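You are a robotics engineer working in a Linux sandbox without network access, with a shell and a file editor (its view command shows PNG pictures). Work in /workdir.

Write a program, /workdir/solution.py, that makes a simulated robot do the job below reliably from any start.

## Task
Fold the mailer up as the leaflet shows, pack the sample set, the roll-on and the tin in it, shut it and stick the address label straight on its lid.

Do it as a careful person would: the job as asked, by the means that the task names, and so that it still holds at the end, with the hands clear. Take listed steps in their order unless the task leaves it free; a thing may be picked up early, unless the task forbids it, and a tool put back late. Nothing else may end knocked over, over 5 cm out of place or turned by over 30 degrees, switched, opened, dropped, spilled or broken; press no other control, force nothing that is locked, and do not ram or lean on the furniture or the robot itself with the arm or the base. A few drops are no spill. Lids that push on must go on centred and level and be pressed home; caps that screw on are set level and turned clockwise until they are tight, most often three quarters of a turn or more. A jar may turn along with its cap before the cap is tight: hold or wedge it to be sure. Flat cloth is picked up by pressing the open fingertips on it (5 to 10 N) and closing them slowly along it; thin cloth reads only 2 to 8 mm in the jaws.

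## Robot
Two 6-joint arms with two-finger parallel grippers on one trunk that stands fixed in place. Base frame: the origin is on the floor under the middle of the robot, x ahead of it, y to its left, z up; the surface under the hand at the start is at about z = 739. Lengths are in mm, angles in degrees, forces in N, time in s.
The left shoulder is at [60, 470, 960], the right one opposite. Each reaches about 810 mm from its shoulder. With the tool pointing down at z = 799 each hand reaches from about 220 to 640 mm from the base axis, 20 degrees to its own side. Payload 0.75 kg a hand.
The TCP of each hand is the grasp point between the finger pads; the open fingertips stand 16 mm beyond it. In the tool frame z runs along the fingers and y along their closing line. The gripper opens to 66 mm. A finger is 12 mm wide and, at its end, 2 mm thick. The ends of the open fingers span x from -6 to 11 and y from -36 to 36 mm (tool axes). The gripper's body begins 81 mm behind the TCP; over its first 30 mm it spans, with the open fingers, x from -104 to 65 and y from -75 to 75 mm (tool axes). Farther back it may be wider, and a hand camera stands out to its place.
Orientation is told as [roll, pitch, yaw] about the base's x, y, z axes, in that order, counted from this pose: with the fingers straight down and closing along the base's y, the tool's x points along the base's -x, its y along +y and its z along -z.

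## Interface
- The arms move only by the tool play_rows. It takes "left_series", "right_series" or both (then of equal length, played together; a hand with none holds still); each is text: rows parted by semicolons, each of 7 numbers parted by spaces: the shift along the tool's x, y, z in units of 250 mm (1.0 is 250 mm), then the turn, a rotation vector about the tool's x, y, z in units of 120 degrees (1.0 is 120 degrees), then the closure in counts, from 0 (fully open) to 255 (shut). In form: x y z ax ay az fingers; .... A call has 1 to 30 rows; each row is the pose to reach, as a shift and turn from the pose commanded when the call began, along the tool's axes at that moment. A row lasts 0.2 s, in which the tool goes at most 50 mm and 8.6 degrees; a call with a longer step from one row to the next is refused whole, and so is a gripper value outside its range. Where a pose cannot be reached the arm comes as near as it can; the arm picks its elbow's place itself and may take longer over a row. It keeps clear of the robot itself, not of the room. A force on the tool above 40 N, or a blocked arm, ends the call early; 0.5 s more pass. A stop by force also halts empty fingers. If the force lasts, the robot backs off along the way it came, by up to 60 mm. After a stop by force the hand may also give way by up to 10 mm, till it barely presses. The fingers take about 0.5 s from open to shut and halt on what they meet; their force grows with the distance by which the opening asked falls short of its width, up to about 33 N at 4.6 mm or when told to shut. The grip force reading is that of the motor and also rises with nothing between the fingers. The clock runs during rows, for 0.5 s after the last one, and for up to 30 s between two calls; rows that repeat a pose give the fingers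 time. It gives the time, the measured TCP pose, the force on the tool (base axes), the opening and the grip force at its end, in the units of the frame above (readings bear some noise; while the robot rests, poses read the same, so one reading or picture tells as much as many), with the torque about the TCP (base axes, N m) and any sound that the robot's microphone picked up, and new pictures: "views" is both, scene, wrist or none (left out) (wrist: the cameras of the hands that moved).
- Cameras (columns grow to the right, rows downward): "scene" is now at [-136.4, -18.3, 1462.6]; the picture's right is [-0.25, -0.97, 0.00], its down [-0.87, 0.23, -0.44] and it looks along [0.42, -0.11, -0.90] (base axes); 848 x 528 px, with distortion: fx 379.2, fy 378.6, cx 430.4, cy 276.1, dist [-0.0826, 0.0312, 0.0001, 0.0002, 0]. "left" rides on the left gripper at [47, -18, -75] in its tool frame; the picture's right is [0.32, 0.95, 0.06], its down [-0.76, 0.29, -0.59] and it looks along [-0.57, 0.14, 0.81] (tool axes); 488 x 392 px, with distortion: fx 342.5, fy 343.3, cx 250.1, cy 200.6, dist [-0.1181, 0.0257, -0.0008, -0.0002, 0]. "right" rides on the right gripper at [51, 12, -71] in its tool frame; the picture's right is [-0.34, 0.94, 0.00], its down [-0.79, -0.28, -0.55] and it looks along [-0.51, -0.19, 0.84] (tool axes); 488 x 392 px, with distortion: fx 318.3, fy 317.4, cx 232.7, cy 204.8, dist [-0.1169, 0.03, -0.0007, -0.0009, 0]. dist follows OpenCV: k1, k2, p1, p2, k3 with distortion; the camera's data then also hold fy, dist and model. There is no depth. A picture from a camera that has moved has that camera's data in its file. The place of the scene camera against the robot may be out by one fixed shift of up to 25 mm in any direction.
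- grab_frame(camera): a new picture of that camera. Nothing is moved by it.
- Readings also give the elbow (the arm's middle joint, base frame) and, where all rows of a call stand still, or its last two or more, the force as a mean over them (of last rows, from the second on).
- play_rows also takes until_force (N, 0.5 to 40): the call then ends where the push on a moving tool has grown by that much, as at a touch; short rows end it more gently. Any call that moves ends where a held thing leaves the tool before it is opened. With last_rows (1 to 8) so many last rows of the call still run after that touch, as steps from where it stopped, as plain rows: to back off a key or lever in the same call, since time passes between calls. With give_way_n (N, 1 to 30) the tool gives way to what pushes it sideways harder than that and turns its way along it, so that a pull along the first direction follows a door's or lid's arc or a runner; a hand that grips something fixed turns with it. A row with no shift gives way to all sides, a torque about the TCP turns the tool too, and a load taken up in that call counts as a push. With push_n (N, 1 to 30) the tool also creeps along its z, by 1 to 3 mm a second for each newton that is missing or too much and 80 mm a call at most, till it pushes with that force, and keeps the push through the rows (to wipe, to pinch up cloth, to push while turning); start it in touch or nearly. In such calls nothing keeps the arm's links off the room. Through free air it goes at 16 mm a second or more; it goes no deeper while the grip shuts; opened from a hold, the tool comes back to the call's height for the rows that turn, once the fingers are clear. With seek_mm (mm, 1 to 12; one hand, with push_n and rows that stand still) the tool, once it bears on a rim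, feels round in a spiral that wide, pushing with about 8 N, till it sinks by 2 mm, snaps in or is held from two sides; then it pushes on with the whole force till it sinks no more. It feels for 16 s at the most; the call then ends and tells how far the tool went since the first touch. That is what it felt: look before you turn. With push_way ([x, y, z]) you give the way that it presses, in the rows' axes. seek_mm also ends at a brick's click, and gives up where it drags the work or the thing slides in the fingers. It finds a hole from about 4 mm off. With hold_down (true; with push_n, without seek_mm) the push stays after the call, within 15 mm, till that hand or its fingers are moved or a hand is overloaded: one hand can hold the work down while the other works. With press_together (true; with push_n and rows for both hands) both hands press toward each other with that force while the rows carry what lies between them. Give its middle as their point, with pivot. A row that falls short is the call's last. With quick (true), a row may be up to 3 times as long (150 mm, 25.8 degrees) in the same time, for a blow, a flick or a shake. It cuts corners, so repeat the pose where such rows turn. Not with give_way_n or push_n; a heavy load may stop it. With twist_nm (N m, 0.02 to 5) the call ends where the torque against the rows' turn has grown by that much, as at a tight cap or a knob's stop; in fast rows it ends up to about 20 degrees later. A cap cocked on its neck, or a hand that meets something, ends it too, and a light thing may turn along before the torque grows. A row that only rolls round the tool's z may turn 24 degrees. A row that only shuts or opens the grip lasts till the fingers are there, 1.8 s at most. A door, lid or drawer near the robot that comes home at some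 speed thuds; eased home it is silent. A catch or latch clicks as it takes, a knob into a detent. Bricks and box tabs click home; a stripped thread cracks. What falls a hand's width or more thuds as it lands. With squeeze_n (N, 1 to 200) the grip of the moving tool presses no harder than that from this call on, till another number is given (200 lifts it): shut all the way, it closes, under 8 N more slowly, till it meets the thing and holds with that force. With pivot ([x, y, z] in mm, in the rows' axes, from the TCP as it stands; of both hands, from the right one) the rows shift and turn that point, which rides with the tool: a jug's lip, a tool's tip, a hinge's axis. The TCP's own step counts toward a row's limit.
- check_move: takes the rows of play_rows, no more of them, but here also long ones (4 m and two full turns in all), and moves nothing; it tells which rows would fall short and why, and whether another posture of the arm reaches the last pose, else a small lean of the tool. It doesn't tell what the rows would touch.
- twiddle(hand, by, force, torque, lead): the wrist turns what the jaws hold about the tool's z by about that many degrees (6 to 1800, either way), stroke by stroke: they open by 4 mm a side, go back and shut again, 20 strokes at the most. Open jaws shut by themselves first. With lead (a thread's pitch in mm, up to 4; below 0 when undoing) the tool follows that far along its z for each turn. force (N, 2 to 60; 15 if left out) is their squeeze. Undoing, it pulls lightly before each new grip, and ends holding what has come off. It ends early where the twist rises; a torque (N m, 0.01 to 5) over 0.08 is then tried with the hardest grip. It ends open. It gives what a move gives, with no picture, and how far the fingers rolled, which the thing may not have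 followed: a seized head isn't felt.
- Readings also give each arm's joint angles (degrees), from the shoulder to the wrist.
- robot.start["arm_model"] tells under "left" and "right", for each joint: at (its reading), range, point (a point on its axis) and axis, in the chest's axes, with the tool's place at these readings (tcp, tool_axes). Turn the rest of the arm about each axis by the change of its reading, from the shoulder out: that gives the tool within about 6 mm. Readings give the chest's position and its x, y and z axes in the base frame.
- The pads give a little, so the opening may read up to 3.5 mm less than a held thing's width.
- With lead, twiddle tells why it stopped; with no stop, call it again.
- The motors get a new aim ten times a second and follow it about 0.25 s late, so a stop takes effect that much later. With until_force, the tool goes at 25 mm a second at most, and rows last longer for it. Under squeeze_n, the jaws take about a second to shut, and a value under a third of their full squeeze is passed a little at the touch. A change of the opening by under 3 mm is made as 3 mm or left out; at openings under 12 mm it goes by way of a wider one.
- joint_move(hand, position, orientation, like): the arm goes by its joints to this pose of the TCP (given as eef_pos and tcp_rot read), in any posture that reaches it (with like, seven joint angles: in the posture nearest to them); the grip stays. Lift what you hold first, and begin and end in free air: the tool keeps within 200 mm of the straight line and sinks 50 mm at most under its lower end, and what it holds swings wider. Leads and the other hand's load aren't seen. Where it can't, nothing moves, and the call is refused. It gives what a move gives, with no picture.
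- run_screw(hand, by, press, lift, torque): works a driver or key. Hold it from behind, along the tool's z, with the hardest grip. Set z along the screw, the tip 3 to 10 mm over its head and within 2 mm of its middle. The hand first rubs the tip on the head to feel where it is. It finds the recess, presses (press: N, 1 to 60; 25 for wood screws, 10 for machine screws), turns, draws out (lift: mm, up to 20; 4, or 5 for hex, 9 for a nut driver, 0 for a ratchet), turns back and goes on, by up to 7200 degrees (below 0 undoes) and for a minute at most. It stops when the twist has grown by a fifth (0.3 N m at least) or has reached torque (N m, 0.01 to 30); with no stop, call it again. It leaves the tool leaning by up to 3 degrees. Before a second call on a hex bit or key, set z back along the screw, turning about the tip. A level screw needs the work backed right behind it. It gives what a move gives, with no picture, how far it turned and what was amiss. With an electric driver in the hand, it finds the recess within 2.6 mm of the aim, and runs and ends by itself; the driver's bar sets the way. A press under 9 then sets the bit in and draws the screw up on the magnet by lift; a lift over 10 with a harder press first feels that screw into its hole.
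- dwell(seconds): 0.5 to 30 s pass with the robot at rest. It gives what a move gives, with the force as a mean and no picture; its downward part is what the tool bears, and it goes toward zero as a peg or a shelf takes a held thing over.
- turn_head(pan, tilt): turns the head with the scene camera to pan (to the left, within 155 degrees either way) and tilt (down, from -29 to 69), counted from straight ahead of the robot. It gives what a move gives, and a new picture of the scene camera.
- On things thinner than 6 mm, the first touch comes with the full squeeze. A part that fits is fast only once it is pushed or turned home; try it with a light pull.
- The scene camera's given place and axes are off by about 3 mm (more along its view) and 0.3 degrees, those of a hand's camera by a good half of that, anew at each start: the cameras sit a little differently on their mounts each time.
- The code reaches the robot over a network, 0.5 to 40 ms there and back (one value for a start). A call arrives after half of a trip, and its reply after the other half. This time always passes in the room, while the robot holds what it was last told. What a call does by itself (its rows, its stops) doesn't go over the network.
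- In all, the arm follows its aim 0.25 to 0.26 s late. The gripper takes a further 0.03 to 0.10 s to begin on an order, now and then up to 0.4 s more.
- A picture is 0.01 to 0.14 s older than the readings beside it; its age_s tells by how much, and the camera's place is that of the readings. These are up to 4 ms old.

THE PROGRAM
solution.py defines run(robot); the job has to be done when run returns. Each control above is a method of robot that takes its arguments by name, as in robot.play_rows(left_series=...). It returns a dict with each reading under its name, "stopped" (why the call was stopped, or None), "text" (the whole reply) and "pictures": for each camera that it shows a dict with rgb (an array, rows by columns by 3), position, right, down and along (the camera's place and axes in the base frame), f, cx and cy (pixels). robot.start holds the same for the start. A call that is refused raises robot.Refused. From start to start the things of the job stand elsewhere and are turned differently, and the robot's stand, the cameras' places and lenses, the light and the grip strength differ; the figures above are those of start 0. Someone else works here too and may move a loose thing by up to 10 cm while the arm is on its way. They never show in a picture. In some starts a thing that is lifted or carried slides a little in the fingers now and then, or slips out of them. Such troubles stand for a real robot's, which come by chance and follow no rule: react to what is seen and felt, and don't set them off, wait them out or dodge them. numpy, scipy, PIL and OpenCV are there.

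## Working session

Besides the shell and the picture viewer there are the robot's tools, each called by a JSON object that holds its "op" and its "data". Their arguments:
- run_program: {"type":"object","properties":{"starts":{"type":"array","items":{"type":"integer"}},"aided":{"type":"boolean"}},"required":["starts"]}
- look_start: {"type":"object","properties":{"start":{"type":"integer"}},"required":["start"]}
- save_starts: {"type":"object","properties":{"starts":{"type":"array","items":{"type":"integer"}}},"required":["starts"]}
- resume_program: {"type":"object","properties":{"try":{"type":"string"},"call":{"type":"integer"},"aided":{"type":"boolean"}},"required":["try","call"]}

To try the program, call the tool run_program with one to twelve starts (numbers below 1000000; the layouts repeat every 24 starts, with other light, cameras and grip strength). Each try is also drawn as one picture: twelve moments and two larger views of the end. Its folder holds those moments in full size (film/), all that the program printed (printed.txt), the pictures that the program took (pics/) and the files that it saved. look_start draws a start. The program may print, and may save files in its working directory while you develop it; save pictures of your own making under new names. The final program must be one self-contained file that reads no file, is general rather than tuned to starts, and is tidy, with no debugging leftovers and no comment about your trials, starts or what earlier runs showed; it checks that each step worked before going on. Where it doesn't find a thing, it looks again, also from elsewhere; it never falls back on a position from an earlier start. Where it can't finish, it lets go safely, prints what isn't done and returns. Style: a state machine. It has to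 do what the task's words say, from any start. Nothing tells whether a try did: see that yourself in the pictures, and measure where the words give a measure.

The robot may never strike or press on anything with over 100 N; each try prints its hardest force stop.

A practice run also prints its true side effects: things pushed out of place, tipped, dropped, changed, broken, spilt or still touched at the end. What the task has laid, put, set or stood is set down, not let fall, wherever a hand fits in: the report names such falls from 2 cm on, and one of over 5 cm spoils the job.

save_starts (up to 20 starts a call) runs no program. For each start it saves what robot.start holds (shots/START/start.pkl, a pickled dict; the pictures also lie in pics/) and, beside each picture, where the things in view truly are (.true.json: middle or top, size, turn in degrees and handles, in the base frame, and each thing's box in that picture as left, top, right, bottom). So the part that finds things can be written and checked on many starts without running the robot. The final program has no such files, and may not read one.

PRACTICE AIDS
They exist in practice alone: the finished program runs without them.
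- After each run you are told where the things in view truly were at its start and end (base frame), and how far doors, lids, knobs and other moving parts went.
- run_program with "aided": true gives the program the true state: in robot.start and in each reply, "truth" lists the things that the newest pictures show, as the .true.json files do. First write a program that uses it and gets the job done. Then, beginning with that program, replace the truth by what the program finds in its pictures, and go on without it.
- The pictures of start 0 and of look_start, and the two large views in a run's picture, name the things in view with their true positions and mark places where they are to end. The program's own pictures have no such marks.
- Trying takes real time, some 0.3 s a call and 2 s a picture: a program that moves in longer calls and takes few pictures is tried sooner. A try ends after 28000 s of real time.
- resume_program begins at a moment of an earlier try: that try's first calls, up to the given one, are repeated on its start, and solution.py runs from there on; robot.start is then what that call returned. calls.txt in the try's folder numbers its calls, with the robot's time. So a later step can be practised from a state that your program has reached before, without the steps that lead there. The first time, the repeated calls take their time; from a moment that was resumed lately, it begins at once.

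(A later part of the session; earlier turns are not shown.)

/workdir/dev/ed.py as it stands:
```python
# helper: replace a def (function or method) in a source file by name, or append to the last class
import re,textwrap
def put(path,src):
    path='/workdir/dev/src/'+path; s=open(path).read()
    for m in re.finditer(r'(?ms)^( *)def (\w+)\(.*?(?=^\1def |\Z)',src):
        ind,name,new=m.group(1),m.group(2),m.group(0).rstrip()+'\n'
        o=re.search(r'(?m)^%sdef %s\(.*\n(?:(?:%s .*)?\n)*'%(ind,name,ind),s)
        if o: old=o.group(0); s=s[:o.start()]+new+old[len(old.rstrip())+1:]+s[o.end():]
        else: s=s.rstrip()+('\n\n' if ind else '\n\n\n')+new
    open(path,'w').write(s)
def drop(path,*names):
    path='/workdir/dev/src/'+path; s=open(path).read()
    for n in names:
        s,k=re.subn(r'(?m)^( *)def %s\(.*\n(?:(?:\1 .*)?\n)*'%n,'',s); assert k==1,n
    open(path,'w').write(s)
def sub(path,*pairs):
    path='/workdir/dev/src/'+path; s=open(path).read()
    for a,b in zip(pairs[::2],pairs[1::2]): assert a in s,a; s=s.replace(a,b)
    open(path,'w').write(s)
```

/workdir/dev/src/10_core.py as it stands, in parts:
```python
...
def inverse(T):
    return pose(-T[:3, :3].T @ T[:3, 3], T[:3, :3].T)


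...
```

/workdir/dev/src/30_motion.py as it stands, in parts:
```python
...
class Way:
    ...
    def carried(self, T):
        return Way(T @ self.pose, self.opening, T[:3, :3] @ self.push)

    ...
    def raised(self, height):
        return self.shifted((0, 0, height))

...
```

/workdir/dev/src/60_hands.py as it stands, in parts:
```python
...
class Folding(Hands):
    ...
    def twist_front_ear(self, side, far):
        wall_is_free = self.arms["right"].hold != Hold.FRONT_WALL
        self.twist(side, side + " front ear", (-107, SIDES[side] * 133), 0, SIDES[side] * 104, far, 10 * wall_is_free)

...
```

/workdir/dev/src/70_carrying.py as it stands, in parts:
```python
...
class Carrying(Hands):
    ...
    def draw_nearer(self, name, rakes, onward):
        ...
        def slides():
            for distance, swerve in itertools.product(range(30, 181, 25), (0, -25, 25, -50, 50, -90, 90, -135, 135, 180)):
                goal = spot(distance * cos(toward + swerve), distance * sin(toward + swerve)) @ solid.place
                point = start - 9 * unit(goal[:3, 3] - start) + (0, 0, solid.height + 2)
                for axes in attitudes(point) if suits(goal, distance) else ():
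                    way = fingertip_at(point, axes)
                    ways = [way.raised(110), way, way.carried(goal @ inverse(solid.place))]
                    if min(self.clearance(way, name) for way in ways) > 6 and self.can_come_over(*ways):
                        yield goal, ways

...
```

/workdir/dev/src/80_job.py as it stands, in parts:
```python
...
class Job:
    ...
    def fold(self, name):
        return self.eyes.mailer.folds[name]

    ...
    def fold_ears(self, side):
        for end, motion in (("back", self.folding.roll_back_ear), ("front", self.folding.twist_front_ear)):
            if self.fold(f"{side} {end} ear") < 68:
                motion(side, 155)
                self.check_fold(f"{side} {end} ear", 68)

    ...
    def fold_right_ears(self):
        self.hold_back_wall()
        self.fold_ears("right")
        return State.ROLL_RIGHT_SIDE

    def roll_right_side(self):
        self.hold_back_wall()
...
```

```bash
cd /workdir/dev; ./show 063_start26 96 122 260 | cut -c1-330 | head -32
```

```text
# 097_left roll-on (528 188 y-82) ERR 1,-1,-1
  98 136s park:207  [L lag 1,0,3 F -1,0,-3 o66]
  99 138s park:207  [L lag -1,0,1 F 4,-2,0 o66]
## 99 138s LAY_OUT 
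# 100 lay_out:90 (314 -145 y-15)  ERR 0,0,0 
# 101_scene sample set (533 1 y56) ERR 0,-1,0
# 101_scene roll-on (528 188 y-81) ERR 1,0,0
# 101_scene tin (326 151 y0) ERR 0,-1,0
  102 146s come_over:109  q 39,-13,135,16,13,-22
  103 150s come_over:110  [L lag -1,-2,0 F -6,7,1 o0]
  104 152s touch_down:118  [L lag -1,-2,2 F 3,-4,8 o0]
  105 153s touch_down:119  [L lag 0,0,0 F 3,-4,6 o0]
  106 156s drag:127 samp(474,59,8 y-123 t0) [L lag -2,2,0 F 6,-5,2 o0]
#! left draw_nearer:155 room j2 27 jump 75
  107 157s draw_nearer:155 samp(473,59,8 y-124 t0) {'left hand out of reach, approached as far as the arm can': "row 4 (row 4: the arm can't take that pose from this posture; short by 20.0 mm and 0.0 degrees)"} [L lag 0,0,0 F 5,-5,-3 o0]LAY_OUT: the move was s
#! recover
  108 158s release:104  [L lag 0,1,0 F 4,-4,-3 o16]
#! left release:107 room j2 37 jump 48
  109 161s release:107  [L lag 3,4,3 F 4,-3,-2 o16]
  110 162s release:107  [L lag 2,3,3 F 4,-3,-1 o16]
  111 163s release:104  [R lag 1,-1,1 F -5,0,-2 o66]
  112 164s release:107  [R lag 1,-1,1 F -2,-1,0 o66]
  113 165s release:107  [R lag 0,0,0 F -4,-3,-1 o66]
## 113 165s LAY_OUT 
# 114 lay_out:90 (314 -145 y-15)  ERR 0,0,0 
# 115_scene sample set (474 59 y56) ERR 1,0,0
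# 115_scene roll-on (528 188 y-81) ERR 1,0,0
# 115_scene tin (326 152 y0) ERR 0,-1,0
  116 168s come_over:109  q 26,9,104,30,75,69
  117 171s come_over:110  [L lag -2,-2,1 F -10,6,0 o66]
# 119_left sample set (474 59 y56) ERR 1,0,0
  120 173s pick_up:170  [L lag -3,-2,0 F 1,-2,3 o66]
```

```bash
cd /workdir/dev; cat src/15_pictures.py; sed -n '1,22p;78,260p' src/40_finding.py
```

```text
# ---------------------------------------------------------------- pictures

class Picture:
    """One camera picture with its lens, its place and the maps in which edges are looked for."""

    def __init__(self, data):
        self.K = np.array([[data["f"], 0, data["cx"]], [0, data.get("fy", data["f"]), data["cy"]], [0, 0, 1.0]])
        self.dist = np.array(data.get("dist", np.zeros(5)), float)
        axes = np.column_stack([data["right"], data["down"], data["along"]])
        self.T = pose(data["position"], Rotation.from_matrix(axes).as_matrix())
        red, green, blue = cv2.split(cv2.GaussianBlur(np.float32(data["rgb"]), (0, 0), 0.7) + 8)
        red, blue = (layer / np.median((layer / green)[np.abs(np.log(red / green)) < 0.18]) for layer in (red, blue))
        level = cv2.GaussianBlur((red + green + blue) / 3, (0, 0), 3)
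        self.light = (red + green + blue) / 3
        self.level = level + 10
        self.pink = red - green
        self.green = np.maximum(green - (red + blue) / 2, 0)
        self.pale = self.green + self.light / 2
        self.paper = cv2.morphologyEx(np.minimum.reduce([red, green, blue]), cv2.MORPH_CLOSE, np.ones((7, 7)))
        self.card = (self.pink > 0.13 * self.light) & (self.pink > 13)
        dim = (self.light < 0.52 * np.percentile(self.light, 80)) & ~self.card
        self.dark = cv2.morphologyEx(np.uint8(dim), cv2.MORPH_OPEN, np.ones((4, 4)))
        spread = cv2.morphologyEx(cv2.merge([red, green, blue]), cv2.MORPH_GRADIENT, np.ones((3, 3))).max(2)
        self.busy = spread > 0.14 * self.level
        self.blocked = cv2.dilate(self.dark, np.ones((5, 5)))

    @property
    def eye(self):
        return self.T[:3, 3]

    def project(self, points):
        p = apply(inverse(self.T), points)
        z = np.maximum(p[..., 2], 1.0)
        x, y = p[..., 0] / z, p[..., 1] / z
        k1, k2, p1, p2, _ = self.dist
        r2 = np.minimum(x * x + y * y, 3.0)
        g = 1 + k1 * r2 + k2 * r2 * r2
        xd = x * g + 2 * p1 * x * y + p2 * (r2 + 2 * x * x)
        yd = y * g + p1 * (r2 + 2 * y * y) + 2 * p2 * x * y
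        return np.stack([self.K[0, 0] * xd + self.K[0, 2], self.K[1, 1] * yd + self.K[1, 2]], -1)

    def rays(self, px):
        """The sight lines through these pixels, in the camera's axes."""
        return np.insert(cv2.undistortPoints(np.float64(px)[:, None], self.K, self.dist)[:, 0], 2, 1, 1)

    def holds(self, px, margin=1):
        h, w = self.light.shape
        return (px[..., 0] >= margin) & (px[..., 0] <= w - 1 - margin) & (px[..., 1] >= margin) & (px[..., 1] <= h - 1 - margin)

    def at(self, layer, px):
        return map_coordinates(layer, [px[..., 1], px[..., 0]], np.float32, order=1, mode="nearest")

    def response(self, cue, px, outward):
        """How well the picture shows an edge of this kind at these pixels; a clear one gives 1 or more."""
        def step(layer):
            return self.at(layer, px - outward) - self.at(layer, px + outward)

        def groove(layer):
            near_bank, near, far, far_bank = (self.at(layer, px + shift * outward) for shift in (-2.5, -0.4, 0.4, 2.5))
            return np.minimum(near_bank, far_bank) - (near + far) / 2

        measures = {
            Cue.CARD: lambda: step(self.pink) / 0.10,
            Cue.CUT: lambda: groove(self.pink) / 0.06,
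            Cue.SHADE: lambda: np.abs(step(self.light)) / 0.14,
            Cue.CREASE: lambda: groove(self.light) / 0.04,
            Cue.GREEN: lambda: step(self.green) / 0.10,
            Cue.PALE: lambda: step(self.pale) / 0.10,
            Cue.BRIGHT: lambda: step(self.light) / 0.14,
            Cue.PAPER: lambda: step(self.paper) / 0.14,
            Cue.DARK: lambda: -step(self.light) / 0.30,
        }
        return measures[cue]() / self.at(self.level, px) * self.holds(px, 3)


class Cue(IntEnum):
    """How an edge shows: card against the room, cut card against card, a change of shade, a groove, a coloured rim."""

    HIDDEN, CARD, CUT, SHADE, CREASE, GREEN, PALE, BRIGHT, PAPER, DARK = range(10)


class Sighting:
    """The points of a shape's edges that one picture should show."""

    def __init__(self, shape, picture):
        self.picture = picture
        points, along, outward = shape.edges()
        offsets, cues = shape.seen_in(picture)
        px = picture.project(points + offsets)
        self.shown = (cues != Cue.HIDDEN) & picture.holds(px, 3)
        self.offsets, self.cues, self.px = offsets[self.shown], cues[self.shown], px[self.shown]
        points = (points + offsets)[self.shown]
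        normals = (picture.project(points + along[self.shown]) - self.px)[:, ::-1] * (1, -1)
        sense = np.sum((picture.project(points + outward[self.shown]) - self.px) * normals, 1, keepdims=True)
        length = np.linalg.norm(normals, axis=1, keepdims=True) + 1e-9
        self.normals = np.where(sense < 0, -normals, normals) / length
        self.widths = np.where(np.isin(self.cues, (Cue.CREASE, Cue.CUT))[:, None], np.maximum(1, 1.4 * np.abs(sense) / length), 1)

    def search(self, reach):
        """How far across each edge (pixels) the picture shows it, and how clearly."""
        shifts = np.arange(-reach, reach + 0.1, 0.25)
        responses = np.zeros((len(self.px), len(shifts)))
        for cue in set(self.cues):
            these = self.cues == cue
            normals = self.normals[these, None]
            responses[these] = self.picture.response(cue, self.px[these, None] + normals * shifts[:, None], normals * self.widths[these, None])
        best = responses.argmax(1)
        return shifts[best], np.clip(responses.max(1), 0, 1) * np.where((best == 0) | (best == len(shifts) - 1), 0.3, 1)

    def shifts(self, shape):
        """How far across each edge (pixels) a changed shape has it."""
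        return np.sum((self.picture.project(shape.edges()[0][self.shown] + self.offsets) - self.px) * self.normals, 1)


@dataclass
class Fit:
    shape: object
    values: np.ndarray
    information: np.ndarray
    support: float


def fit_edges(build, spread, pictures, reaches=(6, 4, 3, 2, 2)):
    """Finds the values, each about 0 within its spread, for which the shape that they build matches the pictures."""
    spread = np.asarray(spread, float)
    values = np.zeros(len(spread))
    for reach in reaches:
        sightings = [Sighting(build(values), picture) for picture in pictures]
        found, clear = np.hstack([sighting.search(reach) for sighting in sightings])
        varied = [build(values + 0.1 * step) for step in np.eye(len(spread))]
        slopes = np.column_stack([np.concatenate([sighting.shifts(shape) for sighting in sightings]) / 0.1 for shape in varied])
        change = np.zeros(len(spread))
        for _ in range(6):
            weights = 0.5 * clear ** 2 / (1 + ((found - slopes @ change) / (reach / 4)) ** 2)
            information = slopes.T @ (slopes * weights[:, None])
            change = np.linalg.solve(information + np.diag(spread ** -2), slopes.T @ (weights * found) - values / spread ** 2)
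        values = values + change
    return Fit(build(values), values, information, float(np.sum(clear * (np.abs(found - slopes @ change) < 1.2)) / (len(found) + 1)))


def agreement(shape, pictures, slack):
    """Grows with each point of the shape's edges that the pictures show within the slack (mm), and falls with each other one."""
    def reach(picture):
        return max(1.25, round(slack * picture.K[0, 0] / np.linalg.norm(picture.eye - shape.place[:3, 3]) * 4) / 4)

    return sum(np.sum(Sighting(shape, picture).search(reach(picture))[1] - 0.4) for picture in pictures)
# ---------------------------------------------------------------- finding things in pictures

class Grid:
    """Points over a part of the table. Rows follow x and columns y."""

    def __init__(self, low, high, step):
        self.low, self.step = vec(*low), step
        self.xy = np.stack(np.meshgrid(*(np.arange(a, b, step) for a, b in zip(low, high)), indexing="ij"), -1)

    def points(self, z=0.0):
        return np.insert(self.xy.astype(float), 2, z, -1)

    def cover(self, polygons):
        mask = np.zeros(self.xy.shape[:2], np.uint8)
        for corners in polygons:
            cells = ((np.asarray(corners)[:, :2] - self.low) / self.step)[:, ::-1]
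            cv2.fillConvexPoly(mask, cv2.convexHull(np.clip(cells, -9999, 9999).round().astype(np.int32)), 1)
        return mask


def rectangle(length, width):
    return np.array([(1, 1), (-1, 1), (-1, -1), (1, -1)]) * (length / 2, width / 2)

def solid_candidates(solid, picture, middles, count):
    """The places on a grid at which the picture shows most of the solid's outline."""
    margin = math.ceil(np.linalg.norm(solid.size) / 2 / middles.step)
    grid = Grid(middles.low - margin * middles.step, middles.xy[-1, -1] + (margin + 0.5) * middles.step, middles.step)
    toward_eye = picture.eye[:2] - grid.xy
    levels = [(grid.points(z), cue) for z, cue in ((solid.height, solid.rim), (0, solid.foot)) if cue]
    levels = [(picture.project(points), [picture.project(points + step) for step in grid.step * np.eye(3)[:2]], cue) for points, cue in levels]
    shown = []
    for angle in range(0, 360, 15):
        responses = [picture.response(cue, px, (by_x - px) * cos(angle) + (by_y - px) * sin(angle)) for px, (by_x, by_y), cue in levels]
        response = np.where(toward_eye @ (cos(angle), sin(angle)) > 0, responses[-1], responses[0])
        shown.append(np.clip(response, -0.5, 1))
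    rows, columns = middles.xy.shape[:2]
    yaws = [0] if solid.round else range(-90, 90, 5)
    scores = np.zeros((len(yaws), rows, columns), np.float32)
    for score, yaw in zip(scores, yaws):
        points, _, outward = solid.moved(spot(0, 0, yaw)).edges()
        for (i, j), direction in zip((points[points[:, 2] == 0, :2] / grid.step).round().astype(int) + margin, outward):
            score += shown[round(heading(direction) / 15) % len(shown)][i:i + rows, j:j + columns]
    best, candidates = scores.max(0), []
    for _ in range(count):
        cell = np.unravel_index(best.argmax(), best.shape)
        candidates.append(solid.moved(spot(*middles.xy[cell], yaws[scores[(slice(None), *cell)].argmax()])))
        best[np.linalg.norm(middles.xy - middles.xy[cell], axis=-1) < 15] = 0
    return candidates


def fit_solid(solid, picture):
    """Fits a solid to the picture. Its support also tells how plain the surface is on which it is seen."""
    pixel = np.linalg.norm(solid.place[:3, 3] - picture.eye) / picture.K[0, 0]
    reaches = [max(2, round(millimetres / pixel)) for millimetres in (5, 4, 2.5, 2)]
    fit = fit_edges(solid.varied, [5, 5, 5, *(0.03 * solid.size), 0.5], [picture], reaches)
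    points, _, outward = fit.shape.edges()
    outermost = (np.sum((picture.eye - points) * outward, 1) > 0) == (np.arange(len(points)) >= len(points) / 2)
    around = picture.project(points + outward * (4 + 2 * pixel))[outermost]
    return replace(fit, support=fit.support * (1 - 0.5 * np.mean(picture.at(picture.busy, around))))


def fit_held_label(label, pinch, picture):
    """Fits the label's shift, turn, droop and height against the place where it is pinched."""
    def build(change):
        droop = pose((0, 0, change[4]), turn("y", 6 + change[3]))
        return replace(label, height=0, place=pinch @ spot(*change[:3]) @ droop @ spot(LABEL_GRIP, 0))

    def fitted(guess):
        fit = fit_edges(lambda change: build(guess + change), [5, 5, 6, 3, 1.5], [picture], (14, 10, 6, 4, 3))
        return replace(fit, values=guess + fit.values)

    guesses = [vec(0, shift, yaw, 0, 0) for shift in (0, -8, 8) for yaw in (0, -12, 12, -24, 24)]
    return max(map(fitted, guesses), key=lambda fit: fit.support)


def match_outline(mailer, picture, yaws, reach):
    """Shifts and turns the mailer over the table till it best covers the card in the picture."""
    span, step = 440, 4
    middle = apply(mailer.place, (110, 0, 0))[:2]
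    points = Grid(middle - span - reach, middle + span + reach - 1, step).points()
    px = picture.project(points)
    near = (picture.eye[2] / np.linalg.norm(points - picture.eye, axis=-1)) ** 2 * ((points - picture.eye) @ picture.T[:3, 2] > 20)
    votes = np.float32((2 * picture.at(picture.card, px) - 1) * (1 - picture.at(picture.dark, px)) * picture.holds(px) * near)
    matches = []
    for yaw in yaws:
        turned = mailer.moved(mailer.place @ spot(0, 0, yaw))
        shadows = [picture.eye + (corners - picture.eye) * picture.eye[2] / np.maximum(picture.eye[2] - corners[:, 2:], 1)
                   for corners in turned.corners()]
        cover = np.float32(Grid(middle - span, middle + span - 1, step).cover(shadows))
        _, score, _, cell = cv2.minMaxLoc(cv2.matchTemplate(votes, cover, cv2.TM_CCORR))
        matches.append((score, turned.moved(spot(*(vec(*cell)[::-1] * step - reach)) @ turned.place)))
    return max(matches, key=lambda match: match[0])[1]


def find_line(picture, middle, direction, length, offsets):
    """The clearest straight edge on the table near this direction, as a frame whose x runs along it, and its clarity."""
    lines = []
    for yaw in np.arange(direction - 10, direction + 10, 0.25):
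        frame = spot(*middle, yaw)
        points = apply(frame, Grid((-length / 2, offsets[0]), (length / 2, offsets[1]), 2).points())
        px = picture.project(points)
        response = picture.response(Cue.BRIGHT, px, picture.project(points + 3 * frame[:3, 1]) - px)
        response = np.clip(response, -0.3, 0.3) * (picture.at(picture.blocked | picture.card, px) == 0)
        clarity = np.mean([np.abs(part.mean(0)) for part in np.array_split(response, 8)], 0)
        lines.append((frame @ spot(0, offsets[0] + 2 * clarity.argmax()), clarity.max()))
    return max(lines, key=lambda line: line[1])


def fit_mailer(mailer, pictures, loose=(), reaches=(6, 4, 3, 2, 2)):
    """Fits the mailer's place, its front and back wall and the loose folds to the pictures."""
    names = list({"front wall": 0, "back wall": 0, "lid": 0, **dict.fromkeys(loose)})

    def build(change):
        return mailer.moved(mailer.place @ spot(*change[:3])).folded({name: mailer.folds[name] + more for name, more in zip(names, change[3:])})

    return fit_edges(build, [8, 8, 4] + [6 if name in loose else 1.5 for name in names], pictures, reaches)


def sweep_fold(mailer, pictures, name):
    """The mailer with this fold at the angle that the pictures bear out best."""
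    def score(angle, slack):
        return likeness(mailer.folded({name: angle}), pictures, slack) - min(4, 0.15 * abs(angle - mailer.folds[name]))

    def refined(angle):
        return angle + fit_edges(lambda change: mailer.folded({name: angle + change[0]}), [4], pictures, (4, 2)).values[0]

    angles = np.arange(-20 if "ear" in name else 0, 121, 4)
    scores = np.pad([score(angle, 2.2) for angle in angles], 1, constant_values=-np.inf)
    peaks = np.flatnonzero((scores[1:-1] >= scores[:-2]) & (scores[1:-1] >= scores[2:]))
    candidates = [mailer.folds[name], *angles[peaks[np.argsort(-scores[peaks + 1])[:3]]]]
    return mailer.folded({name: max(map(refined, candidates), key=lambda angle: score(angle, 1.5))})


def aim_camera(picture, blank):
    """Turns a hand's camera about the wrist till the card that its picture shows lies roughly on the blank."""
    grid, wrist = Grid((-200, -700), (900, 700), 3), pose((0, 0, -100))
    cover = grid.cover(blank.corners())
    px = 10 * np.argwhere(picture.blocked[::10, ::10] == 0)[:, ::-1]
    px = px[picture.rays(px) @ picture.T[2, :3] < -0.35]
    rays, votes = picture.rays(px), 2 * picture.at(picture.card, px) - 1

    def overlap(T):
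        points = T[:2, 3] - rays @ T[:2, :3].T * (T[2, 3] / (rays @ T[2, :3]))[:, None]
        return votes @ map_coordinates(cover, ((points - grid.low) / grid.step).T, order=0)

    turns = itertools.product(steps(-10, 10, 1.25), steps(-10, 10, 1.25), steps(-9, 9, 3))
    picture.T = max((picture.T @ wrist @ pose(axes=from_rotvec(swing)) @ inverse(wrist) for swing in turns), key=overlap)


def fit_camera(picture, blank, spread, reaches):
    """Puts the picture's camera where the blank shows it to be. A seventh value of the spread lets the blank turn."""
    given = picture.T
    fit = fit_edges(lambda change: blank.moved(given @ inverse(nudged(given, change)) @ blank.place @ spot(0, 0, sum(change[6:]))),
                    spread, [picture], reaches)
    picture.T = nudged(given, fit.values)
    return fit


def calibrate(arm, sights):
    """Sets the arm's joint offsets, footing and camera mount from where its camera was seen to be. Gives the misfit."""
    offsets, footing, camera, middle = arm.offsets, arm.footing, arm.camera, spot(350, 0)
    spread = np.r_[[2.0] * 6, 15, 15, 15, 0.15, 0.15, 0.3, 1.5, 1.5, 2, 0.2, 0.2, 0.2]
    floor = np.diag([0.3, 0.3, 0.3, 0.1, 0.1, 0.1]) ** 2
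    weights = [np.linalg.cholesky(np.linalg.inv(2 * np.linalg.inv(information + 1e-4 * np.eye(6)) + floor)).T for _, _, information in sights]

    def misfits(change):
        arm.offsets = offsets + change[:6]
        arm.footing = nudged(middle, change[6:]) @ inverse(middle) @ footing
        arm.camera = nudged(camera, change[12:])
        errors = [inverse(seen) @ arm.pose_at(q) @ arm.camera for q, seen, _ in sights]
        return np.concatenate([W @ np.r_[error[:3, 3], rotvec(error[:3, :3])] for W, error in zip(weights, errors)] + [change / spread])

    remaining = misfits(least_squares(misfits, np.zeros(len(spread)), loss="soft_l1", f_scale=2, x_scale=spread).x)
    arm.aim = Way(arm.pose, arm.aim.opening)
    return np.median(np.abs(remaining))


def track_mailer(mailer, pictures, loose):
    """The fit of the mailer to the pictures, the last of which is the scene camera's. The loose folds may be at any angle."""
    def settled(guess):
        fit = fit_mailer(guess, pictures)
        guess = fit.shape
        for name in loose:
            guess = sweep_fold(guess, pictures, name)
        return fit_mailer(guess, pictures, loose, (3, 2, 2)) if loose else fit

    fit = settled(mailer)
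    elsewhere = match_outline(fit.shape, pictures[-1], range(-45, 46, 3), 160)
    if np.any(np.greater(gap(elsewhere.place, fit.shape.place), (6, 4))):
        fit = max(fit, settled(fit_mailer(mailer.moved(elsewhere.place), pictures[-1:]).shape), key=lambda fit: likeness(fit.shape, pictures, 1.5))
    return fit


def coverage(mailer, picture):
    """Grows with the card in the picture that the mailer covers, and falls with all else that it covers."""
    step = max(2, round(6 * picture.K[0, 0] / np.linalg.norm(picture.eye - mailer.place[:3, 3])))
    px = step * np.argwhere(picture.blocked[::step, ::step] == 0)[:, ::-1]
    outline = picture.project(mailer.edges()[0])
    px = px[np.all((px > outline.min(0)) & (px < outline.max(0)), 1)]
    covered = np.isfinite(mailer.first_hit(picture.eye, apply(picture.T, picture.rays(px)))) if len(px) else []
    return np.sum(2 * picture.at(picture.card, px[covered]) - 1)


def likeness(mailer, pictures, slack):
    return agreement(mailer, pictures, slack) + 0.2 * sum(coverage(mailer, picture) for picture in pictures)
```

```bash
cd /workdir/dev; cat > e_.py <<'E'
from ed import *
sub('70_carrying.py','''                    ways = [way.raised(110), way, way.carried(goal @ inverse(solid.place))]
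''','''                    there = way.carried(goal @ inverse(solid.place))
                    ways = [way.raised(110), way, there, there.raised(60)]
''')
sub('80_job.py','''        self.fold_ears("right")
        return''','''        self.fold_ears("right")
        if self.fold("front wall") < 82.5:
            self.folding.twist_front_ear("right", 135)
        return''')
E
python3 e_.py
```

```text
(no output)
```

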